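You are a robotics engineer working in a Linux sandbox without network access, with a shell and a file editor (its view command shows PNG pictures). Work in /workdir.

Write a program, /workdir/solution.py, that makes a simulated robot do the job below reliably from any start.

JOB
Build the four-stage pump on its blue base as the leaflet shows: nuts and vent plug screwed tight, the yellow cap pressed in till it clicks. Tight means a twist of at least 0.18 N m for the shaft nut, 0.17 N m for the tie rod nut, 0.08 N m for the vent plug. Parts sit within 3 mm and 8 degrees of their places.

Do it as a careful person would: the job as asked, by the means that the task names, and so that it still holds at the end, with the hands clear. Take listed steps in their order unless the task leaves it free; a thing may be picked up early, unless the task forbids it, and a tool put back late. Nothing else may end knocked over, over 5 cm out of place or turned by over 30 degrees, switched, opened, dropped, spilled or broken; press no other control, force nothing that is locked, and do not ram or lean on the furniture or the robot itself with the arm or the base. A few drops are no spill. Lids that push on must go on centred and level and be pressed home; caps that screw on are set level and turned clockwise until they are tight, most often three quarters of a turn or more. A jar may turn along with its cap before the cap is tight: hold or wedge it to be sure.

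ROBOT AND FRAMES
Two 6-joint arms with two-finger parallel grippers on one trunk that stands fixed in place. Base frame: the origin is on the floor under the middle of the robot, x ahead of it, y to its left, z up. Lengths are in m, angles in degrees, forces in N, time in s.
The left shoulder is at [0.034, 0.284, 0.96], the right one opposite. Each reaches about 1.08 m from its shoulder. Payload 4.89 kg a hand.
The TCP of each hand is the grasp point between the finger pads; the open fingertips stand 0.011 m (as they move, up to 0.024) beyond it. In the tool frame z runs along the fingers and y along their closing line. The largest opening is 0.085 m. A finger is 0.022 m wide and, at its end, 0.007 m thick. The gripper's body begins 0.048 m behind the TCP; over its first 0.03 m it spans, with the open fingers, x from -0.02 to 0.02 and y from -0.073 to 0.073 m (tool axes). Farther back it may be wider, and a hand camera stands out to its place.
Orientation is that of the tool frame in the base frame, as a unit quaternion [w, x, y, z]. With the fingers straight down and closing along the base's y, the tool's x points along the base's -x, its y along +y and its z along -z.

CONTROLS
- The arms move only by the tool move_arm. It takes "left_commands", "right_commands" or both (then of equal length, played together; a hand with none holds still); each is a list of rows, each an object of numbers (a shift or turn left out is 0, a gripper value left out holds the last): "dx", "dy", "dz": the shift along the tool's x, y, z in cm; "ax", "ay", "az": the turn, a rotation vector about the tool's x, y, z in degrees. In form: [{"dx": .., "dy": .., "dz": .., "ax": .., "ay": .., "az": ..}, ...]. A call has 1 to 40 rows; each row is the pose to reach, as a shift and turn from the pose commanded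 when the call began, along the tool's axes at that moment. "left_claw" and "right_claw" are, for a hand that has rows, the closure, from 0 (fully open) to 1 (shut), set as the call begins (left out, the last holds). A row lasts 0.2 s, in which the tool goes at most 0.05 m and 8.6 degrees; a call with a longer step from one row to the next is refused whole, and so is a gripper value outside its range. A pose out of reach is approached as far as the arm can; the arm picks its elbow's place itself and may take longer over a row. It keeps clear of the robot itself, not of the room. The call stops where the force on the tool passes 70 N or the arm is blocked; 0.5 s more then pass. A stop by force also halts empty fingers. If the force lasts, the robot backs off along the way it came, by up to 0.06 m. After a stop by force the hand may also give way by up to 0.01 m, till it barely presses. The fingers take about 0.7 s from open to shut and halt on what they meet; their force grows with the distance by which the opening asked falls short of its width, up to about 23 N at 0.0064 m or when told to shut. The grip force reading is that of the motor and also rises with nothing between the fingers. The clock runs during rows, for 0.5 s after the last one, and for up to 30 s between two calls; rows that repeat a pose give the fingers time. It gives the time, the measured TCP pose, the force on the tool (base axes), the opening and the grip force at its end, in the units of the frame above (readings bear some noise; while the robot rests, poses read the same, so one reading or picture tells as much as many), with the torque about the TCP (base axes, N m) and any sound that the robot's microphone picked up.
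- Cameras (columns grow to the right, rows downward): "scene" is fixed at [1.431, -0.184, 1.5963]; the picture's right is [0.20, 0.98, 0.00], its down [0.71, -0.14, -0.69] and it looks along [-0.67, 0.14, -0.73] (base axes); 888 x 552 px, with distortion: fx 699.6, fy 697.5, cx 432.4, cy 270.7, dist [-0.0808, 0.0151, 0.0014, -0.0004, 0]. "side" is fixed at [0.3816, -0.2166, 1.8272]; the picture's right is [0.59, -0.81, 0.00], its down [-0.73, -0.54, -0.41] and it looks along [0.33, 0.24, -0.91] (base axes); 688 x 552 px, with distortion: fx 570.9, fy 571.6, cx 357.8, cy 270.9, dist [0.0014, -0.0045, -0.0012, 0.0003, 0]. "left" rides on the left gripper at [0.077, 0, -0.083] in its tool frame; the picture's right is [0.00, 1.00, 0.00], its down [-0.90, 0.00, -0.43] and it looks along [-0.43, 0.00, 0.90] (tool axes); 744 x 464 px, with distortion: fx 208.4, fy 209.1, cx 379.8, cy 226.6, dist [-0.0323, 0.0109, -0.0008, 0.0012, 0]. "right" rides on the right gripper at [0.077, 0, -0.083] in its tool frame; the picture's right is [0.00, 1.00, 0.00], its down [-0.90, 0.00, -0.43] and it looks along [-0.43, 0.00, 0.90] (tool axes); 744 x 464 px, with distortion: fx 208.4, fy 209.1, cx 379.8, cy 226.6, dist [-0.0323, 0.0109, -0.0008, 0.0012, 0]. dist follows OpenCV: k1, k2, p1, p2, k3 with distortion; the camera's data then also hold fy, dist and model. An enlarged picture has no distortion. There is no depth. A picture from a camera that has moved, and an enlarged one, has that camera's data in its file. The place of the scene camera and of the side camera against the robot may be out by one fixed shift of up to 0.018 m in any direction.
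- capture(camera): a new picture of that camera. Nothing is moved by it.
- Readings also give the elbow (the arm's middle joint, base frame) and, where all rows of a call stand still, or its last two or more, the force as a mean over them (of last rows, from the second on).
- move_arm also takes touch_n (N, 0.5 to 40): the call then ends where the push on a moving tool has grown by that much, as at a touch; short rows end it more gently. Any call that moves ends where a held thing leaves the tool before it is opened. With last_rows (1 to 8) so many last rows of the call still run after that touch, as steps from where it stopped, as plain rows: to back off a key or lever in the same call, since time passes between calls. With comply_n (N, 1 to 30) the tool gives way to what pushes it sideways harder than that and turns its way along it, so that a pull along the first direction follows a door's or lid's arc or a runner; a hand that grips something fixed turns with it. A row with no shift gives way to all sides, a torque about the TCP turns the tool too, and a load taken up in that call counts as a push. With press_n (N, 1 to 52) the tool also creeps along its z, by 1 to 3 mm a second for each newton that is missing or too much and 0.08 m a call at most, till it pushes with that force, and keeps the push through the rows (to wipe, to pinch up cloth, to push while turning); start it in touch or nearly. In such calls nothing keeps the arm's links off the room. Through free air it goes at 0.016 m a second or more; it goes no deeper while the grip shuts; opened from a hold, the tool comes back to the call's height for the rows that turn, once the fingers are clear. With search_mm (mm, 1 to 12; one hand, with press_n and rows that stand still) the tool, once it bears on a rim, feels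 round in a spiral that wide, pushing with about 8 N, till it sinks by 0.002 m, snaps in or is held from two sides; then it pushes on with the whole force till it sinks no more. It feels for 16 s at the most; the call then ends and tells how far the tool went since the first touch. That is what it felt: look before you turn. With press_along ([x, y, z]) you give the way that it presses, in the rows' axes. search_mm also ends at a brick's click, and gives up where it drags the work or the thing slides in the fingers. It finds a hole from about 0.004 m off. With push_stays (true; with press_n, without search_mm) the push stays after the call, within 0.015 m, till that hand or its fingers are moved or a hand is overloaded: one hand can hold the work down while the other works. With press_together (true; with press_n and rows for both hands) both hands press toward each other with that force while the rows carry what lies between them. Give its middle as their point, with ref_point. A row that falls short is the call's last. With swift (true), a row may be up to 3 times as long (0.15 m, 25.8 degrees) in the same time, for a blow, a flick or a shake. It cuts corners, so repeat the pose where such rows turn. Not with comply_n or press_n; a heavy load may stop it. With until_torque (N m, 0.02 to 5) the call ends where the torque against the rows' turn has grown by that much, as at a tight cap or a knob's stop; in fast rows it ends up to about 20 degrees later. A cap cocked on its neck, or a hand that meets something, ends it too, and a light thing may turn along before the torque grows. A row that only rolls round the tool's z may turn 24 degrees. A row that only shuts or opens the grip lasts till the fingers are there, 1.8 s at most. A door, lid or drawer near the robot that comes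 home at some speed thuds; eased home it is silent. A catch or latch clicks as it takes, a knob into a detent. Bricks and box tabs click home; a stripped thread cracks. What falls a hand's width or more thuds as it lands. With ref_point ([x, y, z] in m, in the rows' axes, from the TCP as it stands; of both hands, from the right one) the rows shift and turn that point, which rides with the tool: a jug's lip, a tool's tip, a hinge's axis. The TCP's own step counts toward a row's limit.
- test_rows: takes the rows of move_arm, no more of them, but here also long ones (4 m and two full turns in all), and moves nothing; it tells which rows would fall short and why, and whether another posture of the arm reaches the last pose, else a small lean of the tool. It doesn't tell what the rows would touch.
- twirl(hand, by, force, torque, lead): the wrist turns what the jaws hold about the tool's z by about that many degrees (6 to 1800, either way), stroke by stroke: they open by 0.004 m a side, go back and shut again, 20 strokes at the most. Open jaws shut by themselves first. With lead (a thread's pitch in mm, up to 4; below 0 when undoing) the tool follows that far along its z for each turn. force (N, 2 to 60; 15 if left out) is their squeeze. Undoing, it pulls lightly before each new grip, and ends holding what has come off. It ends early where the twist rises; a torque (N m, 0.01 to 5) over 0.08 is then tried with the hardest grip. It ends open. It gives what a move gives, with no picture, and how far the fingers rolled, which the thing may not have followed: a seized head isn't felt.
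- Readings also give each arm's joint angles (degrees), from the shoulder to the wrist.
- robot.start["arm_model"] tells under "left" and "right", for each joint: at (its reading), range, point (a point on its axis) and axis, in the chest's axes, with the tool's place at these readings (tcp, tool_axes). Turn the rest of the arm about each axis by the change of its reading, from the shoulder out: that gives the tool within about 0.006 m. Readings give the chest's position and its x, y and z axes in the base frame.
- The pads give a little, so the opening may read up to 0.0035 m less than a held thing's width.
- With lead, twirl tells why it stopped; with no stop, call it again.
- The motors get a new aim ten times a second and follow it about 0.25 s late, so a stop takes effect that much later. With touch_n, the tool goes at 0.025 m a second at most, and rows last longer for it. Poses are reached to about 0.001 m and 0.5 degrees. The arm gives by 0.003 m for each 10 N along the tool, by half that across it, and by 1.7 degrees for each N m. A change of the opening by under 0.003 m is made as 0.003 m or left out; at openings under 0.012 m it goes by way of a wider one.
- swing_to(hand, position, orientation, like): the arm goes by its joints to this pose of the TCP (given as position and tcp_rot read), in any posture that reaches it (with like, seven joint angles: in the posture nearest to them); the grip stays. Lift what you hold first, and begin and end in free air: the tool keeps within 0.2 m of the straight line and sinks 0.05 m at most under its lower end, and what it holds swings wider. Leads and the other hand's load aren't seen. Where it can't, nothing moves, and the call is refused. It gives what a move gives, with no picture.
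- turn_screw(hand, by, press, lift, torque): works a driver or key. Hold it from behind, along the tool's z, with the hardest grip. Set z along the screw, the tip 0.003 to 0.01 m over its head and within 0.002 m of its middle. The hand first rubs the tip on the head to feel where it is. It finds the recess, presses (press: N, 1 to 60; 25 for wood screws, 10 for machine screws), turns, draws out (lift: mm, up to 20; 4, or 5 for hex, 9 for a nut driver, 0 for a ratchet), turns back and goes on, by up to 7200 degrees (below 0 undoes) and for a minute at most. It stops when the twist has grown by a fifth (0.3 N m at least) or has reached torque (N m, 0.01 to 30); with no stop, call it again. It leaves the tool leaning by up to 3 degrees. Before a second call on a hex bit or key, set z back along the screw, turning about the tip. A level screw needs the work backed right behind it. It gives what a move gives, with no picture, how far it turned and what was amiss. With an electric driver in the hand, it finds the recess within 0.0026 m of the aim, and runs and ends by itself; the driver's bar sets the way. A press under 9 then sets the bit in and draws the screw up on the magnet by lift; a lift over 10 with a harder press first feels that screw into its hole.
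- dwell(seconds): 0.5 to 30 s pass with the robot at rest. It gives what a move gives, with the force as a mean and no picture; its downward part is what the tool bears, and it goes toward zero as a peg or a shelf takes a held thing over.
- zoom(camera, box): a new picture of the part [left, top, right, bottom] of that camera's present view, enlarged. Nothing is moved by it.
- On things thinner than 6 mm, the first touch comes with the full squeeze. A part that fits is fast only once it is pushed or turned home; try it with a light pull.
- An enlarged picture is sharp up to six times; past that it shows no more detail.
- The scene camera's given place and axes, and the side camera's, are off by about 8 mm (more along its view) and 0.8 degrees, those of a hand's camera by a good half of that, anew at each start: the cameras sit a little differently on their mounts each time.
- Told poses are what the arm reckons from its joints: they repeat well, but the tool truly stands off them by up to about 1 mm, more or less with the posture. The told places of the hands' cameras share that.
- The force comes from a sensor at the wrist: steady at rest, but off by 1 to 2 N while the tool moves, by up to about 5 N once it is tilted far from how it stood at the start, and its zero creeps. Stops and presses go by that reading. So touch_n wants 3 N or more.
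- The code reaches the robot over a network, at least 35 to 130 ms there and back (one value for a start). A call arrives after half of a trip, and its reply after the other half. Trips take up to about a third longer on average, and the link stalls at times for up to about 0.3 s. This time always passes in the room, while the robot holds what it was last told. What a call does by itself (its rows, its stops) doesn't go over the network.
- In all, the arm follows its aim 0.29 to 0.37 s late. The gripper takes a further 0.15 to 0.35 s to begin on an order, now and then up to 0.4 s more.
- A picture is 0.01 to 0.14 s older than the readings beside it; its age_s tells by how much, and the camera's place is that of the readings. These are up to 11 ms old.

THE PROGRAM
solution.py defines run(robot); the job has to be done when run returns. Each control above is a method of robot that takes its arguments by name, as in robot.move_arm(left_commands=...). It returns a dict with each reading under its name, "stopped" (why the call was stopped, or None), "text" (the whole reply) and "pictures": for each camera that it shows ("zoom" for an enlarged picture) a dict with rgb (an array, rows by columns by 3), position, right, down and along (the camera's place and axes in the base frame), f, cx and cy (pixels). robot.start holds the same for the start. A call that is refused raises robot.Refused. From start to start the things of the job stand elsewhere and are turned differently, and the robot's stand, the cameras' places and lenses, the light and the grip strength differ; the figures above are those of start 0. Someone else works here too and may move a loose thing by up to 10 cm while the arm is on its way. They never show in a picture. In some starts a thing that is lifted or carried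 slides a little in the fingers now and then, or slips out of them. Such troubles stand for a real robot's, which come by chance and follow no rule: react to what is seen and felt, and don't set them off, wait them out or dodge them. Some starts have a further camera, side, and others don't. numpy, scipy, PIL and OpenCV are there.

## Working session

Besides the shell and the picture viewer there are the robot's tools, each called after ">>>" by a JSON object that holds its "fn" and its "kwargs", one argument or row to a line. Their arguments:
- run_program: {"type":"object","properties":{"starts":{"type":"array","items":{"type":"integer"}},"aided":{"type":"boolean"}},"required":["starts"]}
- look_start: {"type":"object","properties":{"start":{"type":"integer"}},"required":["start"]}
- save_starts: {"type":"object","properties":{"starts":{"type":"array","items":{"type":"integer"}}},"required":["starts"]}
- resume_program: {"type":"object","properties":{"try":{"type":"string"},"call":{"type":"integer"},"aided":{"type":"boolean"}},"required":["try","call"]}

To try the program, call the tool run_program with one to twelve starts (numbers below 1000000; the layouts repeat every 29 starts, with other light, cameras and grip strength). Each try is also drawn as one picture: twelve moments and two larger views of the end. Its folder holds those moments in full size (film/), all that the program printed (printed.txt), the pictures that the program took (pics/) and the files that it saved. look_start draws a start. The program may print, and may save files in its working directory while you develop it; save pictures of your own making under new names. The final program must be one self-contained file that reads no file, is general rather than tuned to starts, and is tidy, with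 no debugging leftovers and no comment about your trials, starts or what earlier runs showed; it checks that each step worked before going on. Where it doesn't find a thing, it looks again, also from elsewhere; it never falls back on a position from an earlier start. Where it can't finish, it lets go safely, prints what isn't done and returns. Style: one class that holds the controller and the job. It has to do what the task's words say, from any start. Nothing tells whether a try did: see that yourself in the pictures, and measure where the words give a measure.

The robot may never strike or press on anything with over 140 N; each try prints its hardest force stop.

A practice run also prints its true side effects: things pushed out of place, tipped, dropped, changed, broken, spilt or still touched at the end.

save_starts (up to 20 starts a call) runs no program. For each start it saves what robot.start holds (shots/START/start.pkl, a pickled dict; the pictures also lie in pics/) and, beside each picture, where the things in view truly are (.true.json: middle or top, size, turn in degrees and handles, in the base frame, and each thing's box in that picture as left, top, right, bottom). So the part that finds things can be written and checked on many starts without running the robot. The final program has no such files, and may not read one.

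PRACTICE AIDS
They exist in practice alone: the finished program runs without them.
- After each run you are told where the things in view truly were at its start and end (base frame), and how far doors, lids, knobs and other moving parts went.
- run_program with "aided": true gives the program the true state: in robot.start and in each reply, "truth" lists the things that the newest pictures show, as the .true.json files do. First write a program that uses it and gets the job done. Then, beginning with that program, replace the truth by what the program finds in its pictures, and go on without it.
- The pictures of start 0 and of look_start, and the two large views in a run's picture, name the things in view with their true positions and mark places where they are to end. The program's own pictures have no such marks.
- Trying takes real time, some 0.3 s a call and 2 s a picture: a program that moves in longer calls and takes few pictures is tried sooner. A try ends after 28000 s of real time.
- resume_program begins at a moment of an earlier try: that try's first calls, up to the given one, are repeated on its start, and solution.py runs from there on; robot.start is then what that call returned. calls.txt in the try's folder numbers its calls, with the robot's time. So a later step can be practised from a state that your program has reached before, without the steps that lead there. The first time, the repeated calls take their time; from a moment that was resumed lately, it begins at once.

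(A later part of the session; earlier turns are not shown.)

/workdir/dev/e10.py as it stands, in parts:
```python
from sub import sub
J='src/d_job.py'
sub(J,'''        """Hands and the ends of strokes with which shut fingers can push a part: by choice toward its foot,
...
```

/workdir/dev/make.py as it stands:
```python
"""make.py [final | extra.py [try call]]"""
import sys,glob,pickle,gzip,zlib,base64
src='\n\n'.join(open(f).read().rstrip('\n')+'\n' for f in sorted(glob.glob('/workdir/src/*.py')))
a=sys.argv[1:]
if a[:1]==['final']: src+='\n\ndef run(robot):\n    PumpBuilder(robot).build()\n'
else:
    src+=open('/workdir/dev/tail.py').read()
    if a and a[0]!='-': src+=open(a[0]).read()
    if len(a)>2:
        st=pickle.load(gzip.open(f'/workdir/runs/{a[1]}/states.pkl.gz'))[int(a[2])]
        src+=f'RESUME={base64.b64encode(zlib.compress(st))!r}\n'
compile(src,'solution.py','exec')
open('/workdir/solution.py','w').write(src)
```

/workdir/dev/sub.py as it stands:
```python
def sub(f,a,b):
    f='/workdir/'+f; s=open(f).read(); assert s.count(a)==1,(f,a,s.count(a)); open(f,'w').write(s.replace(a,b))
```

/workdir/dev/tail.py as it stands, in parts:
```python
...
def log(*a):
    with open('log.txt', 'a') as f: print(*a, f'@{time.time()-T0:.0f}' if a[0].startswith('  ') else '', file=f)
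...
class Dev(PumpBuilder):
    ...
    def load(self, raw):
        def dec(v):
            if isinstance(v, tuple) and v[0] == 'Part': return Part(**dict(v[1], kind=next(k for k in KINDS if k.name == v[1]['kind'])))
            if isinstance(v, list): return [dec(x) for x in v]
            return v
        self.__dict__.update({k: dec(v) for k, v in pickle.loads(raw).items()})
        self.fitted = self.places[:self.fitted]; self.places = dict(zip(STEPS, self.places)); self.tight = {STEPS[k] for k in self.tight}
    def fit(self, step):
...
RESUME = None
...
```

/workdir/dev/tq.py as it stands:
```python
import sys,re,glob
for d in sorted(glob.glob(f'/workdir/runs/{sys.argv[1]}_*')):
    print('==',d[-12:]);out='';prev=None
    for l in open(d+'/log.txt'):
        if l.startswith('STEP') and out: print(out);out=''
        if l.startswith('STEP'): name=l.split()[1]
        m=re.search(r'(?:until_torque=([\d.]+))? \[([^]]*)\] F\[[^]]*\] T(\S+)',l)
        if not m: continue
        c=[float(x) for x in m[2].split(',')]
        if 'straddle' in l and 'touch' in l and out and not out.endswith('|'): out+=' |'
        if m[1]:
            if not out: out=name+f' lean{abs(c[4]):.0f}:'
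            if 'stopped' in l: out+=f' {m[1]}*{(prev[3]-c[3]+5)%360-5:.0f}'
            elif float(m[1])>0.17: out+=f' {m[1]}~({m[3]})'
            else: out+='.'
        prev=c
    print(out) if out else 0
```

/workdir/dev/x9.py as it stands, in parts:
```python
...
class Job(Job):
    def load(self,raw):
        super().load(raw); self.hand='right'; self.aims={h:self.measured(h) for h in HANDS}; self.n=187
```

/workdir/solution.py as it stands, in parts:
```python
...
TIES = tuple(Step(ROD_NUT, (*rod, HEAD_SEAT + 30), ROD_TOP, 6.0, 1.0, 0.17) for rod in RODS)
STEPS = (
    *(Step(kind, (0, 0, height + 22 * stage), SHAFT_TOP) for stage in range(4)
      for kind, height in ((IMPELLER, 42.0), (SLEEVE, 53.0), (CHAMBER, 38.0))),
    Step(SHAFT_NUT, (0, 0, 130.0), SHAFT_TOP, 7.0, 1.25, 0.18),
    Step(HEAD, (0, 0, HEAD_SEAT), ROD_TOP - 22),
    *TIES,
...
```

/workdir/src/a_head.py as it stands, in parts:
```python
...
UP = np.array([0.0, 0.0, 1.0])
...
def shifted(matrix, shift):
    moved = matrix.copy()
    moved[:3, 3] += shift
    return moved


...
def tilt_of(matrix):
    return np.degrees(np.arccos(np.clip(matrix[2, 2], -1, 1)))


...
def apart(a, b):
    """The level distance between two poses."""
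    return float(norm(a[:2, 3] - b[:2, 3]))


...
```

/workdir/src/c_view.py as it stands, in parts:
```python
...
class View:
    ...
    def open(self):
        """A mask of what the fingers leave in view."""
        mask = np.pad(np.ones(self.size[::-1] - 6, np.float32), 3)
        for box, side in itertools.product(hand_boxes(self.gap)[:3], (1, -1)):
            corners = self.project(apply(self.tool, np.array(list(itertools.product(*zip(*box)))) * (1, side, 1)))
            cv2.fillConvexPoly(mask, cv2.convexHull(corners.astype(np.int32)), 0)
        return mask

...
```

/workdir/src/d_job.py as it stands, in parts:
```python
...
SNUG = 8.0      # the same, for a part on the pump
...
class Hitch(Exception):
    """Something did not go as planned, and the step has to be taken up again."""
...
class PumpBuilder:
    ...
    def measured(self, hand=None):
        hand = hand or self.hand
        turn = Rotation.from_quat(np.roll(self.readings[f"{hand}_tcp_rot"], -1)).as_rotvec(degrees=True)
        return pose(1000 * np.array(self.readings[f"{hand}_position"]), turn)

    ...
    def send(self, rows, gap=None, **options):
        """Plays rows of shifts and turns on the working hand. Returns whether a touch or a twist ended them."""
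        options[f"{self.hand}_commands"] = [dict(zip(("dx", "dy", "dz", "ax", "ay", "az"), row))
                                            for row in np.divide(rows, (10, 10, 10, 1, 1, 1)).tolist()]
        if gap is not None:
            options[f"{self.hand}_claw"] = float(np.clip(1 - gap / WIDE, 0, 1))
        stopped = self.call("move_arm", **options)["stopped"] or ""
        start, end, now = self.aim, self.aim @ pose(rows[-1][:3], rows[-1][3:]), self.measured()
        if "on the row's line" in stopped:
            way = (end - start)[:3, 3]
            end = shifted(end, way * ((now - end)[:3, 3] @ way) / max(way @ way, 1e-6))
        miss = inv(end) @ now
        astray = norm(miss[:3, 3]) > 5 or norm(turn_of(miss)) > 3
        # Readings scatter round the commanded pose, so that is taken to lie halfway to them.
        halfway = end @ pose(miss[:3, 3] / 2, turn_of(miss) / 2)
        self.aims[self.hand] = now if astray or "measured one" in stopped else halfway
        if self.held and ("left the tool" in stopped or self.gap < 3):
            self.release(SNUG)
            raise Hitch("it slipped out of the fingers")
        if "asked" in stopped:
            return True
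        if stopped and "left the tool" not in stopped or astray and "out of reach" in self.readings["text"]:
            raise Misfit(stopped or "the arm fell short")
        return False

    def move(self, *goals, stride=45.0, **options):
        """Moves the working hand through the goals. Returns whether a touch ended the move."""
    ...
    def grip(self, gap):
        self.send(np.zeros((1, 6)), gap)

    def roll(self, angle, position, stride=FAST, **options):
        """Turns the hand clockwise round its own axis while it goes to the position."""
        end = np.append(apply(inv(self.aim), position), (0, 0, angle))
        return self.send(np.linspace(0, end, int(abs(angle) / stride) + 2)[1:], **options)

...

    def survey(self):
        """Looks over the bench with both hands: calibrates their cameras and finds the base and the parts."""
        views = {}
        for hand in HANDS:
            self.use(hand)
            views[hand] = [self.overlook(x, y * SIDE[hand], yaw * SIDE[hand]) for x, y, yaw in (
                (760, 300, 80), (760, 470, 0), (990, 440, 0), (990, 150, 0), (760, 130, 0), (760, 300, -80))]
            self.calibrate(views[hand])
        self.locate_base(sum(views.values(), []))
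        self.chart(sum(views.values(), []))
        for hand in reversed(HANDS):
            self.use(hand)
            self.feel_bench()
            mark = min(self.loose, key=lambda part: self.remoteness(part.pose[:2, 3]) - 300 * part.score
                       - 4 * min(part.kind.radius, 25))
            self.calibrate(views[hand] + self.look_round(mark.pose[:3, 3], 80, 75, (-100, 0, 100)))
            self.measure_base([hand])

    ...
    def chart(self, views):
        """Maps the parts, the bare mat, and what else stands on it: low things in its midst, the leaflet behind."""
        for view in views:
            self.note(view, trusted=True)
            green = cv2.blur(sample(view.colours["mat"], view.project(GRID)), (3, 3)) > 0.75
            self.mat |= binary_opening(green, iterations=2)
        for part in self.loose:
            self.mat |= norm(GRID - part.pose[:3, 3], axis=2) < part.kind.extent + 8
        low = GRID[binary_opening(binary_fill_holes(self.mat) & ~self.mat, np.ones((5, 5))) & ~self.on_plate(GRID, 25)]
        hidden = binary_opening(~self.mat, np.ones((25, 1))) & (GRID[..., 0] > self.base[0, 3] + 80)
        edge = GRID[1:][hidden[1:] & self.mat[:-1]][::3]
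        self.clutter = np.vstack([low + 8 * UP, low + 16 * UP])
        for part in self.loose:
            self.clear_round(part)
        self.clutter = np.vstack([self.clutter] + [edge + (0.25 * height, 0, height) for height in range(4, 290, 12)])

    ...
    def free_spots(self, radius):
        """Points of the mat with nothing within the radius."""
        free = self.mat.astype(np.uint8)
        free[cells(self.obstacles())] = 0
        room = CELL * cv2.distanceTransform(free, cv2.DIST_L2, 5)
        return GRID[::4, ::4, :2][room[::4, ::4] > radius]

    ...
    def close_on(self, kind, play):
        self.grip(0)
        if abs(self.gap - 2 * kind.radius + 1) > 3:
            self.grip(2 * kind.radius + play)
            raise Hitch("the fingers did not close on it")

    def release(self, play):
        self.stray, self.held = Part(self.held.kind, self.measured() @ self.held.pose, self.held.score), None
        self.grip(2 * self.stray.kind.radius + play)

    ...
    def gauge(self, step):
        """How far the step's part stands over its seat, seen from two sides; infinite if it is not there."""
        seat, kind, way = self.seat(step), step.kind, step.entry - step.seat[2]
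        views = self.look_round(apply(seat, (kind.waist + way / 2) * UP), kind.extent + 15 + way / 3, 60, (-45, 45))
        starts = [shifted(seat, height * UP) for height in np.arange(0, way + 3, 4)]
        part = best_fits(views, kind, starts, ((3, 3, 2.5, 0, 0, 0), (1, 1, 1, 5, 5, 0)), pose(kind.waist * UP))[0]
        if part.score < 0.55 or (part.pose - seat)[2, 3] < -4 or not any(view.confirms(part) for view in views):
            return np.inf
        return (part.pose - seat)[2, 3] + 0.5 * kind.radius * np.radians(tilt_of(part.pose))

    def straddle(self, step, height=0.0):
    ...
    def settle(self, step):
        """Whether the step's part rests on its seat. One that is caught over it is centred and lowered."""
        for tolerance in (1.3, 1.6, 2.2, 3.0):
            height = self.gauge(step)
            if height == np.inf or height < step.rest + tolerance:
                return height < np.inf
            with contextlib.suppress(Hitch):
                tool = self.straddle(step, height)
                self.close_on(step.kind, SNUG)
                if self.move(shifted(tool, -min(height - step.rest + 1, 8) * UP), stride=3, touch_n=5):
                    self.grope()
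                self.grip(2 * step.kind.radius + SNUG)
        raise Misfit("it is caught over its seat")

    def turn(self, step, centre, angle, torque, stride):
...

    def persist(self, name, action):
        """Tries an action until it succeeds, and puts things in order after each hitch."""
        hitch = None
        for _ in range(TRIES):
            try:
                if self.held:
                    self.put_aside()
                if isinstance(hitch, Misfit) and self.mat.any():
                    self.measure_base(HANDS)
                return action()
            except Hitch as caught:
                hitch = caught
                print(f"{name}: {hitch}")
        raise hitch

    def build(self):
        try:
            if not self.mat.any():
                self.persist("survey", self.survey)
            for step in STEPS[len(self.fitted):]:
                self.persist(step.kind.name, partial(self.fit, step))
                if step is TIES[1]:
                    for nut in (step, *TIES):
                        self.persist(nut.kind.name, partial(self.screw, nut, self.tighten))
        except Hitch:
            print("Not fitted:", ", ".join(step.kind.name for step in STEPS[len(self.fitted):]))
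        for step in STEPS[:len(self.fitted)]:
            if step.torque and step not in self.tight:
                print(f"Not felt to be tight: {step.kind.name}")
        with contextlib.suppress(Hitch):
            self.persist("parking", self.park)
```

```bash
cd /workdir/dev && python3 - <<'EOF'
from sub import sub
J='src/d_job.py'
sub(J,'''        if "asked" in stopped:
''','''        if "asked" in stopped or "search_mm" in options:
''')
sub(J,'''    def release(self, play):''','''    @contextlib.contextmanager
    def gripping(self, kind):
        """Holds a part on the pump, and lets go of it whatever happens."""
        self.close_on(kind, SNUG)
        try:
            yield
        finally:
            self.grip(2 * kind.radius + SNUG)

    def release(self, play):''')
sub(J,'''                self.close_on(step.kind, SNUG)
                if self.move(shifted(tool, -min(height - step.rest + 1, 8) * UP), stride=3, touch_n=5):
                    self.grope()
                self.grip(2 * step.kind.radius + SNUG)
''','''                with self.gripping(step.kind):
                    if self.move(shifted(tool, -min(height - step.rest + 1, 8) * UP), stride=3, touch_n=5):
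                        self.grope()
''')
sub(J,'''        self.close_on(step.kind, SNUG)
        try:
            return self.roll(angle, centre, stride, until_torque=torque + max(0.0, idle - self.twist))
        finally:
            self.grip(2 * step.kind.radius + SNUG)
''','''        with self.gripping(step.kind):
            return self.roll(angle, centre, stride, until_torque=torque + max(0.0, idle - self.twist))
''')
sub(J,'''        return (part.pose - seat)[2, 3] + 0.5 * kind.radius * np.radians(tilt_of(part.pose))
''','''        height = (part.pose - seat)[2, 3] + 0.5 * kind.radius * np.radians(tilt_of(part.pose))
        return max(height, apart(part.pose, seat) - 1)
''')
sub(J,'"""How far the step\'s part stands over its seat, seen','"""How far the step\'s part stands off its seat, seen')
EOF
cd .. && cat > dev/x10.py <<'EOF'
class Job(Dev):
    """first insertion of every part aimed off"""
    done=()
    def insert(self,step):
        n=len(self.fitted)
        if n in self.done: return super().insert(step)
        self.done=(*self.done,n)
        rng=np.random.default_rng(int(abs(self.mounts['left'][0,3])*1e4)+n)
        a=rng.uniform(0,7);off=rng.uniform(2,3.2)*np.array([np.cos(a),np.sin(a),0]);old=self.places[step].pose
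        log('OFF',step.kind.name,off);self.places[step].pose=shifted(old,off)
        try: super().insert(step)
        finally: self.places[step].pose=old
    def grope(self):
        z=self.measured()[:3,3];super().grope();log('GROPE',self.n,self.measured()[:3,3]-z,(self.readings['stopped'] or '')[28:90])
EOF
python3 dev/make.py dev/x10.py
```

```text
(no output)
```

>>> {"fn": "run_program", "kwargs": {
  "starts": [1,2,4,8]
}}

```text
start 1: the program ran to its end; ended at 1269 s after 598 calls; force stops 0; side effects: none; picture: runs/034_start1/film.png
truly, at the start (base frame, m): stage impeller middle [0.772, 0.135, 0.745], turned 12.0 degrees; stage sleeve middle [0.933, 0.223, 0.745], turned 126.0 degrees; stage chamber middle [0.663, -0.278, 0.752], turned -83.0 degrees; stage impeller middle [0.928, 0.293, 0.745], turned -63.0 degrees; stage sleeve middle [0.93, 0.119, 0.745], turned 16.0 degrees; stage chamber middle [0.924, -0.458, 0.752], turned -37.0 degrees; stage impeller middle [0.727, -0.002, 0.745], turned 97.0 degrees; stage sleeve middle [1.047, 0.293, 0.745], turned 91.0 degrees; stage chamber middle [0.782, -0.14, 0.752], turned -33.0 degrees; stage impeller middle [0.657, 0.077, 0.745], turned -60.0 degrees; stage sleeve middle [0.642, 0.263, 0.745], turned 56.0 degrees; stage chamber middle [0.685, -0.175, 0.752], turned -103.0 degrees; discharge head middle [0.93, -0.265, 0.76], turned 1.0 degrees; shaft nut middle [0.974, 0.391, 0.747], turned 98.0 degrees; tie rod nut middle [0.956, 0.077, 0.747], turned -67.0 degrees; tie rod nut middle [0.906, -0.177, 0.747], turned -32.0 degrees
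truly, at the end (base frame, m): stage impeller middle [0.835, 0.0, 0.853], turned 61.0 degrees; stage sleeve middle [0.835, 0.0, 0.798], turned 162.0 degrees; stage chamber middle [0.835, 0.0, 0.856], turned -34.0 degrees; stage impeller middle [0.835, 0.0, 0.787], turned -20.0 degrees; stage sleeve middle [0.835, 0.0, 0.842], turned 109.0 degrees; stage chamber middle [0.834, 0.0, 0.812], turned -71.0 degrees; stage impeller middle [0.835, 0.0, 0.831], turned 35.0 degrees; stage sleeve middle [0.835, 0.0, 0.864], turned 0.0 degrees; stage chamber middle [0.835, 0.0, 0.834], turned -81.0 degrees; stage impeller middle [0.835, 0.0, 0.809], turned -72.0 degrees; stage sleeve middle [0.835, 0.0, 0.82], turned 97.0 degrees; stage chamber middle [0.835, 0.0, 0.79], turned -138.0 degrees; discharge head middle [0.836, 0.0, 0.886], turned -90.0 degrees; shaft nut middle [0.835, 0.0, 0.877], turned 135.0 degrees; tie rod nut middle [0.835, -0.047, 0.903], turned -116.0 degrees; tie rod nut middle [0.835, 0.047, 0.903], turned -19.0 degrees
impeller: it is no longer where it was
fitted 18 calls 598 t 1269.0 cpu 58

start 2: the program ran to its end; ended at 1172 s after 579 calls; force stops 0; side effects: none; picture: runs/034_start2/film.png
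truly, at the start (base frame, m): stage impeller middle [0.868, 0.432, 0.745], turned -22.0 degrees; stage sleeve middle [0.911, 0.104, 0.745], turned -53.0 degrees; stage chamber middle [0.946, -0.095, 0.752], turned 4.0 degrees; stage impeller middle [0.724, 0.242, 0.745], turned 78.0 degrees; stage sleeve middle [0.672, 0.117, 0.745], turned -127.0 degrees; stage chamber middle [0.721, -0.144, 0.752], turned -174.0 degrees; stage impeller middle [0.724, 0.049, 0.745], turned 160.0 degrees; stage sleeve middle [0.657, 0.348, 0.745], turned 95.0 degrees; stage chamber middle [1.011, -0.306, 0.752], turned 1.0 degrees; stage impeller middle [0.91, 0.229, 0.745], turned -7.0 degrees; stage sleeve middle [0.736, 0.351, 0.745], turned -128.0 degrees; stage chamber middle [0.807, -0.037, 0.752], turned 152.0 degrees; discharge head middle [0.822, -0.166, 0.76], turned 75.0 degrees; shaft nut middle [0.958, 0.316, 0.747], turned -177.0 degrees; tie rod nut middle [0.928, 0.011, 0.747], turned -91.0 degrees; tie rod nut middle [0.8, 0.261, 0.747], turned 12.0 degrees
truly, at the end (base frame, m): stage impeller middle [0.835, 0.1, 0.787], turned 20.0 degrees; stage sleeve middle [0.835, 0.1, 0.798], turned 166.0 degrees; stage chamber middle [0.834, 0.099, 0.834], turned 64.0 degrees; stage impeller middle [0.835, 0.099, 0.831], turned 128.0 degrees; stage sleeve middle [0.835, 0.099, 0.82], turned -85.0 degrees; stage chamber middle [0.835, 0.099, 0.79], turned 145.0 degrees; stage impeller middle [0.835, 0.1, 0.853], turned 27.0 degrees; stage sleeve middle [0.835, 0.099, 0.864], turned 46.0 degrees; stage chamber middle [0.834, 0.099, 0.856], turned 71.0 degrees; stage impeller middle [0.835, 0.1, 0.809], turned -52.0 degrees; stage sleeve middle [0.835, 0.1, 0.842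], turned -44.0 degrees; stage chamber middle [0.834, 0.099, 0.812], turned -169.0 degrees; discharge head middle [0.835, 0.099, 0.886], turned -90.0 degrees; shaft nut middle [0.835, 0.1, 0.877], turned -155.0 degrees; tie rod nut middle [0.835, 0.053, 0.903], turned -141.0 degrees; tie rod nut middle [0.835, 0.147, 0.903], turned 8.0 degrees
fitted 18 calls 579 t 1172.4 cpu 51

start 4: the program ran to its end; ended at 1326 s after 606 calls; force stops 0; side effects: none; picture: runs/034_start4/film.png
truly, at the start (base frame, m): stage impeller middle [0.788, 0.337, 0.745], turned 126.0 degrees; stage sleeve middle [0.75, 0.535, 0.745], turned 144.0 degrees; stage chamber middle [0.692, 0.031, 0.752], turned -46.0 degrees; stage impeller middle [0.682, 0.32, 0.745], turned -178.0 degrees; stage sleeve middle [0.742, 0.405, 0.745], turned 129.0 degrees; stage chamber middle [0.704, -0.346, 0.752], turned 49.0 degrees; stage impeller middle [0.724, 0.212, 0.745], turned 79.0 degrees; stage sleeve middle [0.679, 0.134, 0.745], turned 145.0 degrees; stage chamber middle [0.809, -0.09, 0.752], turned -112.0 degrees; stage impeller middle [0.886, 0.34, 0.745], turned 30.0 degrees; stage sleeve middle [0.636, 0.428, 0.745], turned 4.0 degrees; stage chamber middle [0.908, -0.237, 0.752], turned -120.0 degrees; discharge head middle [0.652, -0.155, 0.76], turned -94.0 degrees; shaft nut middle [0.678, 0.382, 0.747], turned 160.0 degrees; tie rod nut middle [0.652, 0.234, 0.747], turned -86.0 degrees; tie rod nut middle [0.89, 0.224, 0.747], turned 156.0 degrees
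truly, at the end (base frame, m): stage impeller middle [0.835, 0.1, 0.831], turned 164.0 degrees; stage sleeve middle [0.835, 0.099, 0.864], turned 71.0 degrees; stage chamber middle [0.835, 0.1, 0.812], turned -86.0 degrees; stage impeller middle [0.835, 0.1, 0.853], turned 156.0 degrees; stage sleeve middle [0.835, 0.1, 0.798], turned 84.0 degrees; stage chamber middle [0.836, 0.101, 0.856], turned 111.0 degrees; stage impeller middle [0.835, 0.1, 0.787], turned 34.0 degrees; stage sleeve middle [0.835, 0.1, 0.82], turned 157.0 degrees; stage chamber middle [0.835, 0.1, 0.79], turned -70.0 degrees; stage impeller middle [0.835, 0.1, 0.809], turned 73.0 degrees; stage sleeve middle [0.835, 0.1, 0.842], turned -89.0 degrees; stage chamber middle [0.835, 0.101, 0.834], turned -59.0 degrees; discharge head middle [0.836, 0.1, 0.886], turned -90.0 degrees; shaft nut middle [0.835, 0.1, 0.877], turned 97.0 degrees; tie rod nut middle [0.835, 0.147, 0.903], turned -57.0 degrees; tie rod nut middle [0.835, 0.053, 0.903], turned 103.0 degrees
sleeve: it is no longer where it was
fitted 18 calls 606 t 1326.0 cpu 50

start 8: the program ran to its end; ended at 1301 s after 609 calls; force stops 0; side effects: none; picture: runs/034_start8/film.png
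truly, at the start (base frame, m): stage impeller middle [0.681, 0.16, 0.745], turned -139.0 degrees; stage sleeve middle [0.782, 0.358, 0.745], turned -132.0 degrees; stage chamber middle [0.952, -0.005, 0.752], turned -52.0 degrees; stage impeller middle [0.67, 0.363, 0.745], turned 88.0 degrees; stage sleeve middle [0.796, 0.319, 0.745], turned 42.0 degrees; stage chamber middle [0.746, -0.384, 0.752], turned 176.0 degrees; stage impeller middle [0.811, 0.199, 0.745], turned 160.0 degrees; stage sleeve middle [0.692, 0.065, 0.745], turned 94.0 degrees; stage chamber middle [0.691, -0.03, 0.752], turned -66.0 degrees; stage impeller middle [0.943, 0.407, 0.745], turned -119.0 degrees; stage sleeve middle [0.894, 0.479, 0.745], turned -135.0 degrees; stage chamber middle [0.785, -0.224, 0.752], turned 11.0 degrees; discharge head middle [0.923, -0.365, 0.76], turned 52.0 degrees; shaft nut middle [0.757, 0.266, 0.747], turned 67.0 degrees; tie rod nut middle [0.93, -0.122, 0.747], turned 4.0 degrees; tie rod nut middle [0.92, 0.08, 0.747], turned -110.0 degrees
truly, at the end (base frame, m): stage impeller middle [0.835, 0.05, 0.831], turned -108.0 degrees; stage sleeve middle [0.835, 0.05, 0.842], turned -145.0 degrees; stage chamber middle [0.836, 0.049, 0.856], turned -2.0 degrees; stage impeller middle [0.835, 0.05, 0.787], turned 48.0 degrees; stage sleeve middle [0.835, 0.049, 0.864], turned 121.0 degrees; stage chamber middle [0.836, 0.049, 0.834], turned -122.0 degrees; stage impeller middle [0.834, 0.05, 0.809], turned 121.0 degrees; stage sleeve middle [0.835, 0.05, 0.82], turned 59.0 degrees; stage chamber middle [0.835, 0.049, 0.79], turned -21.0 degrees; stage impeller middle [0.835, 0.05, 0.853], turned -77.0 degrees; stage sleeve middle [0.835, 0.05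, 0.798], turned -172.0 degrees; stage chamber middle [0.836, 0.049, 0.812], turned 67.0 degrees; discharge head middle [0.836, 0.05, 0.886], turned -90.0 degrees; shaft nut middle [0.835, 0.05, 0.877], turned 6.0 degrees; tie rod nut middle [0.835, 0.097, 0.903], turned 23.0 degrees; tie rod nut middle [0.835, 0.003, 0.903], turned -69.0 degrees
chamber: it is no longer where it was
fitted 18 calls 609 t 1300.9 cpu 51
```

```bash
cd /workdir && for s in 1 2 4 8; do echo == $s; grep -E "^GROPE|^GAUGE|^HITCH" runs/034_start$s/log.txt | tr -s ' ' | cut -c1-90 | sed 's/it sank and bears.*/sank/' | tr '\n' ';'; echo; done; python3 dev/tq.py 034 | cut -c1-260
```

```text
== 1
HITCH 0 impeller call 64 Hitch it is no longer where it was ;GROPE 86 [ 1.7 3.6 -70.5] : sank;GROPE 205 [ 0.1 4.4 -47.2] : sank;GAUGE chamber call 235 7.16 ;GROPE 242 [-1.8 0.2 -0.5] ;GAUGE chamber call 248 0.56 ;GROPE 368 [ -2.6 -0.5 -25.7] ): sank;GROPE 384 [ -1.7 -0.2 -11.5] ): sank;GROPE 443 [ -0.3 3.4 -11.5] ): sank;GROPE 538 [-0.7 -0.6 -2.5] ): sank;GROPE 584 [-2.6 -1.8 -4.6] ): sank;
== 2
GROPE 197 [ -1.9 -0.3 -46.1] : sank;GAUGE chamber call 269 0.88 ;GROPE 282 [ 0.8 2.9 -6.6] : sank;GROPE 359 [ 0.5 2.2 -11. ] : sank;GROPE 507 [-0.5 0.3 -2.4] : sank;GROPE 566 [ 2.9 -0.9 -4.6] : sank;
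== 4
HITCH 1 sleeve call 84 Hitch it is no longer where it was ;GROPE 106 [ 0.7 2.8 -72.6] ;GROPE 298 [ 2. -0.2 -6.4] : sank;GROPE 370 [ 0.7 3.1 -11.4] : sank;GROPE 413 [ 1.9 -1.1 -11.5] : sank;GROPE 534 [-1.3 0.7 -2.9] : sank;GROPE 593 [-3.5 -0.7 -4.8] : sank;
== 8
GROPE 76 [ -1.4 -0.8 -70. ] : sank;GROPE 92 [ 3.9 -0.2 -73.3] : sank;GROPE 121 [ -0.3 1.6 -69.6] : sank;HITCH 8 chamber call 203 Hitch it is no longer where it was ;GROPE 259 [ -0.4 -1.3 -24.2] : sank;GAUGE chamber call 289 6.53 ;GROPE 297 [ 0.8 -1.3 -1.3] ;GAUGE chamber call 303 0.93 ;GROPE 315 [ 2. 1.9 -6.6] : sank;GROPE 399 [ -1.1 -3.1 -11.2] : sank;GROPE 547 [ 0.2 -2.1 -3. ] ): sank;GROPE 596 [-2.9 0.3 -4.4] : sank;
== s/034_start1
12 lean0:...... 0.2*196 0.33*10 0.2*1
14 lean0:......
15 lean0:...... | 0.19*231 0.31*26 0.22*10 | 0.19*132 0.31*47 0.19*1 | 0.19*12 0.34*32 0.23*12
16 lean0:... 0.11*79 0.16*14 0.11*2
== s/034_start2
12 lean0:...... 0.2*186 0.32*14 0.2*1
14 lean0:......
15 lean0:...... | 0.19*233 0.3*22 0.19*5 | 0.2*145 0.31*45 0.27*14 | 0.25*6 0.31*20 0.22*4
16 lean0:... 0.1*77 0.19*15 0.11*2
== s/034_start4
12 lean0:...... 0.2*215 0.32~(0.18) 0.2*12
14 lean0:......
15 lean0:...... | 0.19*227 0.3~(0.11) 0.19*4 | 0.19*138 0.33~(0.06) 0.19*22 | 0.2*4 0.3~(0.09) 0.19~(0.07) 0.19*3 0.3~(0.11) 0.19*64
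16 lean0:... 0.11*82 0.15*6 0.11*2
== s/034_start8
12 lean0:...... 0.22*182 0.32*27 0.2*11
14 lean0:......
15 lean0:...... | 0.19*215 0.3~(0.12) 0.19*24 | 0.19*144 0.32~(0.1) 0.19*2 | 0.22*24 0.3~(0.06) 0.19*24
16 lean0:... 0.1*78 0.14*11 0.11*2
```

```bash
cd /workdir && cat dev/tq.py; for r in 017 021; do python3 dev/tq.py $r | grep -E "^==|^15" | tr '\n' ' ' | sed 's/== /\n/g' | cut -c1-200; done; grep -E "until_torque=0.(19|2|3)" runs/034_start4/log.txt | tail -13 | cut -c1-190; grep -n "def \|^#" dev/exp2.py dev/exp3.py dev/x1.py dev/x2.py dev/x3.py | head -30
```

```text
import sys,re,glob
for d in sorted(glob.glob(f'/workdir/runs/{sys.argv[1]}_*')):
    print('==',d[-12:]);out='';prev=None
    for l in open(d+'/log.txt'):
        if l.startswith('STEP') and out: print(out);out=''
        if l.startswith('STEP'): name=l.split()[1]
        m=re.search(r'(?:until_torque=([\d.]+))? \[([^]]*)\] F\[[^]]*\] T(\S+)',l)
        if not m: continue
        c=[float(x) for x in m[2].split(',')]
        if 'straddle' in l and 'touch' in l and out and not out.endswith('|'): out+=' |'
        if m[1]:
            if not out: out=name+f' lean{abs(c[4]):.0f}:'
            if 'stopped' in l: out+=f' {m[1]}*{(prev[3]-c[3]+5)%360-5:.0f}'
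            elif float(m[1])>0.17: out+=f' {m[1]}~({m[3]})'
            else: out+='.'
        prev=c
    print(out) if out else 0

/017_start10 15 lean0:..... 0.13*240 | 0.21*105 0.3*107 0.19*1 | 0.22*10 0.3*1 0.23*12 | 0.19*3 0.3*9 0.19*1 
/017_start13 15 lean0:..... 0.16*301 | 0.21*89 0.31*80 0.19*4 | 0.23*18 0.3*1 0.19*15 | 0.21*5 0.3*6 0.19*14 
/017_start14 15 lean0:..... 0.12*149 | 0.2*161 0.3*143 0.21*9 | 0.19*16 0.3*3 0.19*17 | 0.19*9 0.3*7 0.19*1 
/017_start15 15 lean0:..... 0.14*308 | 0.2*116 0.3*52 0.21*8 | 0.19*4 0.3*22 0.24*6 | 0.19*3 0.3*22 0.19*5 
/017_start17 15 lean0:..... 0.12*274 | 0.2*92 0.3*104 0.19*4 | 0.19*4 0.3*23 0.2*5 | 0.19*1 0.31*20 0.19*4 
/017_start19 15 lean0:...... 0.12*114 | 0.19*15 0.3*66 0.19*23 | 0.23*11 0.33*32 0.19*10 | 0.2*2 0.3*8 0.21*27 
/017_start47 15 lean2:..... 0.12*141 | 0.19*129 0.3~(0.07) 0.19*159 | 0.19*3 0.32~(0.08) 0.19*3 | 0.2*13 0.3~(0.1) 0.2*24 
s/017_start6 15 lean0:..... 0.12*182 | 0.19*158 0.3*58 0.21*12 | 0.19*15 0.37*8 0.23*2 | 0.19*10 0.32*37 0.19*1 
s/017_start7 15 lean0:..... 0.12*117 | 0.19*70 0.3~(0.16) 0.19*11 | 0.19*29 0.32~(0.03) 0.19*64 | 0.2*13 0.32~(0.12) 0.21*37 
s/017_start9 15 lean0:..... 0.12*186 | 0.19*181 0.33*108 0.22*9 | 0.19*1 0.32*8 0.19*0 | 0.19*1 0.3*20 0.21*6 

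/021_start29 15 lean0:..... 0.12*54 | 0.19*153 0.3*128 0.19*2 | 0.19*7 0.3*25 0.23*8 | 0.19*2 0.3*44 0.19*1 
/021_start30 15 lean0:..... 0.12*214 | 0.19*193 0.3*60 0.19*11 | 0.19*1 0.3*5 0.19*1 | 0.19*12 0.33*16 0.2*2 
/021_start31 15 lean0:..... 0.12*183 | 0.19*119 0.3*92 0.19*2 | 0.19*6 0.3*4 0.19*5 | 0.19*2 0.3*32 0.19*2 
/021_start33 15 lean0:...... 0.12*61 | 0.19*68 0.32*25 0.22*12 | 0.19*2 0.3*19 0.24*3 | 0.2*16 0.3*6 0.19*0 
/021_start35 15 lean0:..... 0.14*209 | 0.19*89 0.3*131 0.19*2 | 0.2*8 0.3*25 0.28*10 | 0.21*2 0.3*25 0.23*12 
/021_start38 
/021_start41 15 lean0:..... 0.12*169 | 0.19*108 0.31~(0.18) 0.24*180 | 0.19*21 0.3~(0.08) 0.19*20 | 0.19*18 0.3~(0.04) 0.19*30 
/021_start43 15 lean0:...... 0.12*16 | 0.19*110 0.3*91 0.19*11 | 0.19*1 0.33*73 0.19*1 | 0.2*14 0.32*39 0.19*18 
/021_start45 15 lean0:..... 0.12*311 | 0.19*114 0.31~(0.17) 0.19*15 | 0.23*37 0.3~(0.16) 0.22*37 | 0.2*16 0.3~(0.16) 0.19*20 
/021_start48 15 lean0:..... 0.12*68 | 0.19*163 0.33*130 0.19*2 | 0.2*5 0.32*20 0.19*4 | 0.19*2 0.31*30 0.19*15 
  338 t721.6 turn l 37 until_torque=0.2 [835.1, 100.6, 900.2, 139.6, -0.0] F[0.3, -1.3, 0.2] T-0.03 gap 25.1 stopped in row 4 (left hand): the torque grew by the amount asked; the commanded 
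  448 t954.8 turn l 37 until_torque=0.19 [835.3, 53.8, 922.9, -78.2, 0.2] F[0.2, -1.1, 1.0] T-0.07 gap 21.3 stopped in row 27 (left hand): the torque grew by the amount asked; the commanded 
  452 t969.4 turn l 27 until_torque=0.3 [835.5, 53.4, 922.4, -136.1, 0.1] F[-0.3, -0.6, 0.5] T0.11 gap 21.9 @1595
  456 t976.8 turn l 37 until_torque=0.19 [835.5, 53.7, 922.4, 145.0, -0.2] F[0.2, -0.1, 0.6] T-0.04 gap 21.6 stopped in row 3 (left hand): the torque grew by the amount asked; the commanded 
  464 t995.6 turn l 37 until_torque=0.19 [834.8, 147.5, 922.4, 16.9, 0.2] F[0.2, -0.5, 0.3] T-0.11 gap 21.3 stopped in row 17 (left hand): the torque grew by the amount asked; the commanded 
  468 t1009.2 turn l 27 until_torque=0.33 [835.2, 147.5, 922.1, -129.4, -0.0] F[-0.2, -0.9, 0.7] T0.06 gap 21.6 @1743
  472 t1017.1 turn l 37 until_torque=0.19 [835.3, 147.4, 922.8, 132.8, -0.2] F[-0.4, -0.8, 0.5] T-0.05 gap 21.6 stopped in row 4 (left hand): the torque grew by the amount asked; the command
  480 t1031.0 turn l 37 until_torque=0.2 [835.3, 53.6, 922.7, 145.4, 0.0] F[-0.2, -0.7, 0.5] T-0.02 gap 21.6 stopped in row 3 (left hand): the torque grew by the amount asked; the commanded 
  484 t1044.3 turn l 27 until_torque=0.3 [835.6, 53.7, 922.3, -136.5, 0.0] F[-0.2, -0.6, 0.8] T0.09 gap 21.9 @1858
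  488 t1063.1 turn l 37 until_torque=0.19 [835.2, 53.4, 922.1, 178.9, 0.1] F[-0.3, -0.6, 0.9] T0.07 gap 21.3 @1949
  492 t1070.6 turn l 37 until_torque=0.19 [835.4, 53.3, 922.4, 145.6, 0.3] F[0.1, -0.2, 0.8] T-0.05 gap 21.6 stopped in row 2 (left hand): the torque grew by the amount asked; the commanded 
  496 t1084.0 turn l 27 until_torque=0.3 [835.5, 53.5, 922.2, -136.3, -0.1] F[0.4, -0.3, 0.5] T0.11 gap 21.9 @2035
  500 t1093.3 turn l 37 until_torque=0.19 [835.4, 53.7, 922.6, 85.1, 0.1] F[0.7, -1.4, 1.0] T-0.03 gap 21.6 stopped in row 9 (left hand): the torque grew by the amount asked; the commanded p
dev/exp2.py:2:def run(robot):
dev/exp2.py:6:      def truth(h,name,near):
dev/exp3.py:2:def box(b,h,bx,tag):
dev/exp3.py:4:def run(robot):
dev/x1.py:2:    def tr(self,name,near):
dev/x1.py:7:    def check_held(self):
dev/x1.py:14:    def seated(self,step):
dev/x1.py:16:    def finish(self,step,seat,leave):
dev/x2.py:2:    def roll(self,by,per,sink=0,**k):
dev/x2.py:5:    def build(self):
dev/x2.py:19:    def tr(self,xy,q,r):
dev/x3.py:3:    def hover(self,tool,gap):
dev/x3.py:7:    def exam(self,kind,P):
dev/x3.py:10:    def build(self):
```

```bash
cd /workdir && sed -n 1,60p dev/x2.py | cut -c1-220; python3 -c "
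import json,glob
d=json.load(open(sorted(glob.glob('shots/0/**/*.true.json',recursive=True))[0]));print(type(d),d.keys() if isinstance(d,dict) else '', str(d)[-700:])"; grep -l twirl runs/*/calls.txt | head; grep -E "^STEP 1[4-7]" runs/034_start4/log.txt; grep -E "^  (48[5-9]|49[0-2]) " runs/034_start4/log.txt | cut -c1-140
```

```text
class Job(Dev):
    def roll(self,by,per,sink=0,**k):
        n=int(np.ceil(abs(by)/per)); o=self.call('move_arm',left_commands=[dict(az=by*(i+1)/n,dz=sink/10*(i+1)/n) for i in range(n)],**k)
        self.aims['left']=self.measured(); return o
    def build(self):
        self.use('left')
        for xy,z in (((835.4,147.5),158),((835.2,53.3),156)):
            t=upright((*xy,self.bench+z))@grasp(ROD_NUT,130,0)
            self.travel(shifted(t,25*UP),30); self.move(t,touch_n=5)
            self.call('move_arm',left_commands=[{}],left_claw=1); q=.18; self.tr(xy,0,None)
            for i in range(9):
                if yaw_of(self.aim)<-60:
                    self.call('move_arm',left_commands=[{}],left_claw=1-30/85); self.roll(-210,24); self.call('move_arm',left_commands=[{}],left_claw=1);self.tr(xy,0,None)
                o=self.roll(96,12,until_torque=q); self.tr(xy,q,o)
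                if o['stopped']: q+=.04
                elif xy[1]<100 and i>2: break
            self.call('move_arm',left_commands=[{}],left_claw=1-30/85)
            self.move(shifted(self.aim,30*UP))
    def tr(self,xy,q,r):
        o=self.robot.capture(camera='scene'); print(round(q,2),r and bool(r['stopped']),'t',self.readings['t'],'hand',round(yaw_of(self.aim)),self.readings['left_gripper_force'],self.readings['left_wrist_torque'][2],[(t[
<class 'dict'> dict_keys(['time_s', 'things']) 74, 0.765], 'box': [135, 211, 175, 241]}, {'name': 'discharge head', 'centre': [0.89, -0.264, 0.76], 'size': [0.112, 0.06, 0.04], 'yaw': -90.0, 'tilt': 0, 'foot_top_z': [0.74, 0.78], 'box': [175, 271, 223, 301]}, {'name': 'shaft nut', 'centre': [0.813, 0.08, 0.747], 'size': [0.026, 0.026, 0.014], 'yaw': -132.0, 'tilt': 0, 'foot_top_z': [0.74, 0.754], 'box': [331, 253, 344, 265]}, {'name': 'tie rod nut', 'centre': [0.971, -0.147, 0.747], 'size': [0.022, 0.022, 0.014], 'yaw': -135.0, 'tilt': 0, 'foot_top_z': [0.74, 0.754]}, {'name': 'tie rod nut', 'centre': [0.696, 0.062, 0.747], 'size': [0.022, 0.022, 0.014], 'yaw': -53.0, 'tilt': 0, 'foot_top_z': [0.74, 0.754], 'box': [318, 205, 330, 216]}]}
runs/008_start4/calls.txt
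runs/009_start4/calls.txt
runs/010_start4/calls.txt
runs/011_start4/calls.txt
runs/012_start4/calls.txt
runs/018_start47/calls.txt
STEP 14 tie rod nut at call 358 
STEP 15 tie rod nut at call 401 
STEP 16 vent plug at call 502 
STEP 17 cap at call 565 
  485 t1045.8 gripping l 1 claw=0.65 [835.5, 53.7, 922.4, -136.5, 0.0] F[-0.3, -0.3, 0.6] T-0.02 gap 29.7 @1864
  486 t1049.0 turn l 12  [834.8, 53.1, 923.1, 148.7, 0.1] F[-0.2, -0.4, 0.2] T-0.01 gap 29.7 @1866
  487 t1050.4 close_on l 1 claw=1.0 [835.0, 53.5, 923.1, 148.8, 0.3] F[1.0, 1.3, 0.7] T0.01 gap 21.3 @1872
  488 t1063.1 turn l 37 until_torque=0.19 [835.2, 53.4, 922.1, 178.9, 0.1] F[-0.3, -0.6, 0.9] T0.07 gap 21.3 @1949
  489 t1064.5 gripping l 1 claw=0.65 [835.2, 53.4, 922.1, 178.9, 0.1] F[-0.4, -0.7, 0.9] T-0.01 gap 30.5 @1955
  490 t1068.1 turn l 14  [835.1, 53.3, 922.2, 148.7, -0.0] F[0.0, -0.5, 0.8] T-0.02 gap 30.5 @1957
  491 t1069.6 close_on l 1 claw=1.0 [835.2, 53.3, 922.4, 148.7, -0.0] F[0.2, 0.1, 0.8] T0.0 gap 21.3 @1963
  492 t1070.6 turn l 37 until_torque=0.19 [835.4, 53.3, 922.4, 145.6, 0.3] F[0.1, -0.2, 0.8] T-0.05 gap 21.6 stopped in row 2 (left hand): t
```

```bash
cd /workdir && for r in 011_start4 012_start4 018_start47; do echo == $r; cut -c1-110 runs/$r/printed.txt | head -44; done; sed -n '/^class Job/,$p' runs/018_start47/solution.py | cut -c1-200 | head -30
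```

```text
== 011_start4
fitted 18 calls 439 t 1503.3 cpu 1
== 012_start4
0 None t 1442.4 hand 130 20.4 0.03 [('disc', 0.887, -90.0, 2), ('tie ', 0.905, -114.0, 0), ('tie ', 0.902, 11.
0.18 False t 1445.8 hand 34 20.4 0.07 [('disc', 0.887, -90.0, 1), ('tie ', 0.905, 150.0, 0), ('tie ', 0.902, 1
0.18 False t 1448.4 hand -62 21.0 0.07 [('disc', 0.886, -90.0, 1), ('tie ', 0.905, 54.0, 0), ('tie ', 0.903, 1
0 None t 1454.1 hand 148 20.6 0.0 [('disc', 0.886, -90.0, 1), ('tie ', 0.905, 54.0, 0), ('tie ', 0.903, 11.0, 
0.18 False t 1457.9 hand 52 20.3 0.07 [('disc', 0.886, -90.0, 1), ('tie ', 0.904, -42.0, 0), ('tie ', 0.903, 1
0.18 False t 1460.5 hand -44 21.2 0.09 [('disc', 0.886, -90.0, 1), ('tie ', 0.904, -137.0, 0), ('tie ', 0.903,
0.18 False t 1463.1 hand -140 21.2 0.11 [('disc', 0.886, -90.0, 1), ('tie ', 0.904, 148.0, 0), ('tie ', 0.903,
0 None t 1469.2 hand 70 20.9 0.0 [('disc', 0.886, -90.0, 1), ('tie ', 0.904, 148.0, 0), ('tie ', 0.903, 11.0, 
0.18 True t 1472.4 hand -3 20.4 -0.05 [('disc', 0.886, -90.0, 1), ('tie ', 0.904, 72.0, 0), ('tie ', 0.903, 11
0.22 True t 1475.7 hand -76 20.5 -0.01 [('disc', 0.886, -90.0, 1), ('tie ', 0.904, 1.0, 0), ('tie ', 0.903, 11
0 None t 1481.5 hand 134 21.1 0.0 [('disc', 0.886, -90.0, 1), ('tie ', 0.904, 1.0, 0), ('tie ', 0.903, 11.0, 0
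0.26 False t 1484.9 hand 39 20.5 0.11 [('disc', 0.886, -90.0, 1), ('tie ', 0.903, -23.0, 0), ('tie ', 0.903, 1
0.26 False t 1488.3 hand -57 21.1 0.13 [('disc', 0.886, -90.0, 0), ('tie ', 0.903, -30.0, 0), ('tie ', 0.903, 
0 None t 1501.8 hand 130 20.9 0.0 [('disc', 0.886, -90.0, 0), ('tie ', 0.903, -30.0, 0), ('tie ', 0.903, 11.0,
0.18 True t 1503.3 hand 114 20.8 -0.03 [('disc', 0.886, -90.0, 0), ('tie ', 0.903, -30.0, 0), ('tie ', 0.903, 
0.22 False t 1507.1 hand 18 21.4 0.07 [('disc', 0.886, -90.0, 1), ('tie ', 0.903, -29.0, 0), ('tie ', 0.903, 1
0.22 False t 1510.5 hand -78 20.5 0.06 [('disc', 0.886, -90.0, 1), ('tie ', 0.903, -29.0, 0), ('tie ', 0.903, 
0 None t 1516.7 hand 132 20.8 0.01 [('disc', 0.886, -90.0, 1), ('tie ', 0.903, -29.0, 0), ('tie ', 0.903, 11.0
0.22 False t 1520.5 hand 36 20.9 0.02 [('disc', 0.886, -90.0, 1), ('tie ', 0.903, -28.0, 0), ('tie ', 0.903, 1
fitted 18 calls 443 t 1523.1 cpu 1
== 018_start47
air 0.02 False 200
air 0.03 False 200
air 0.045 False 200
abs 0.18 idle 0.03 closed 0.01 True 17 after -0.03 grip 20.8
abs 0.2 idle 0.02 closed 0.03 True 17 after -0.05 grip 20.4
abs 0.22 idle 0.02 closed 0.04 True 17 after -0.04 grip 20.8
abs 0.24 idle 0.03 closed 0.02 True 106 after 0.01 grip 21.2
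abs 0.26 idle 0.04 closed 0.04 False 120 after 0.11 grip 20.8
abs 0.28 idle 0.02 closed 0.02 False 120 after 0.1 grip 20.3
['t: 1192.5', 'fingers rolled: 90.0', 'strokes: 2']
air 0.02 False 200
air 0.03 False 200
air 0.045 False 200
abs 0.18 idle 0.03 closed 0.04 True 4 after -0.07 grip 20.0
abs 0.2 idle 0.03 closed 0.07 True 3 after -0.08 grip 20.6
abs 0.22 idle 0.05 closed 0.05 False 120 after 0.07 grip 20.8
abs 0.24 idle 0.01 closed 0.0 True 74 after -0.01 grip 21.2
abs 0.26 idle 0.02 closed 0.01 False 120 after 0.12 grip 20.8
abs 0.28 idle 0.01 closed 0.01 False 120 after 0.17 grip 21.0
['t: 1284.3', 'fingers rolled: 90.0', 'strokes: 2']
fitted 16 calls 579 t 1285.8 cpu 2
class Job(Dev):
    def probe(self,step,centre):
        for th in (0.02,0.03,0.045):
            self.roll(self.wrist-100,centre); y=self.wrist
            r=self.roll(200,centre,SLOW,until_torque=th); print('air',th,r,round(y-self.wrist))
        for th in (0.18,0.2,0.22,0.24,0.26,0.28):
            self.roll(self.wrist-60,centre); idle=self.twist; self.close_on(step.kind,SNUG); y=self.wrist; t0=self.twist; g=self.readings[self.hand+'_gripper_force']
            r=self.roll(120,centre,SLOW,until_torque=th+idle-t0); print('abs',th,'idle',idle,'closed',t0,r,round(y-self.wrist),'after',self.twist,'grip',g)
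            self.grip(2*step.kind.radius+SNUG)
        self.roll(self.wrist,centre)
        o=self.call('twirl',hand=self.hand,by=90,force=60,torque=0.25,lead=1); print([l for l in o['text'].split('\n') if not l.startswith(('left_','right_','chest'))])
        self.aims[self.hand]=self.measured()
    def build(self):
        for s in TIES: self.screw(s,self.probe)
RESUME=b'eJztnAdcE1nXxqNiL4u9u7GzVhTs6B0UQZqCiCAIBukYiogdNavYUVGxt6jYe+9OXF177wpqROzs2lgLtu9ml5ndOZOjIAma98v9vt/rzp/j9Zzn3nnmZnJUYTJrqZPk7zEi0Sy+0IDIgREBAxLjJYnxheSBEQMCByRqeMEB/oERgYl2zNjzf8faMcMLBWm
```

```bash
cd /workdir/dev && python3 - <<'EOF'
from sub import sub
J='src/d_job.py'
sub(J,'''            if not self.mat.any():
                self.persist("survey", self.survey)
            for step in STEPS[len(self.fitted):]:
                self.persist(step.kind.name, partial(self.fit, step))
                if step is TIES[1]:
''','''            self.persist("survey", self.survey)
            for step in STEPS:
                self.persist(step.kind.name, partial(self.fit, step))
                if step is TIES[1]:  # both tie rod nuts are on, and are tightened by turns
''')
sub(J,'''        for part in self.loose:
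            self.mat |= norm''','''        if not (self.loose and len(self.free_spots(40))):
            raise Hitch("the mat with the parts is not to be seen")
        for part in self.loose:
            self.mat |= norm''')
sub('dev/tail.py','''    def survey(self):
        super().survey()''','''    def persist(self, name, action):
        step = getattr(action, 'args', [None])[0]
        if name == 'survey' and RESUME or step and STEPS.index(step) < self.resumed and (action.func.__name__ == 'fit' or self.resumed > 15): return
        return super().persist(name, action)
    resumed = 0
    def survey(self):
        super().survey()''')
sub('dev/tail.py',"        self.fitted = self.places[:self.fitted];","        self.resumed = self.fitted; self.fitted = self.places[:self.fitted];")
EOF
cd .. && python3 dev/make.py final && awk 'length>120{print FILENAME":"FNR": "length}' solution.py; python3 -m pyflakes solution.py 2>&1 | head; wc -l solution.py; tail -32 solution.py; cp solution.py dev/final_a.py
```

```text
python3.13: No module named pyflakes
1634 solution.py
        hitch = None
        for _ in range(TRIES):
            try:
                if self.held:
                    self.put_aside()
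                if isinstance(hitch, Misfit) and self.mat.any():
                    self.measure_base(HANDS)
                return action()
            except Hitch as caught:
                hitch = caught
                print(f"{name}: {hitch}")
        raise hitch

    def build(self):
        try:
            self.persist("survey", self.survey)
            for step in STEPS:
                self.persist(step.kind.name, partial(self.fit, step))
                if step is TIES[1]:  # both tie rod nuts are on, and are tightened by turns
                    for nut in (step, *TIES):
                        self.persist(nut.kind.name, partial(self.screw, nut, self.tighten))
        except Hitch:
            print("Not fitted:", ", ".join(step.kind.name for step in STEPS[len(self.fitted):]))
        for step in STEPS[:len(self.fitted)]:
            if step.torque and step not in self.tight:
                print(f"Not felt to be tight: {step.kind.name}")
        with contextlib.suppress(Hitch):
            self.persist("parking", self.park)


def run(robot):
    PumpBuilder(robot).build()
```

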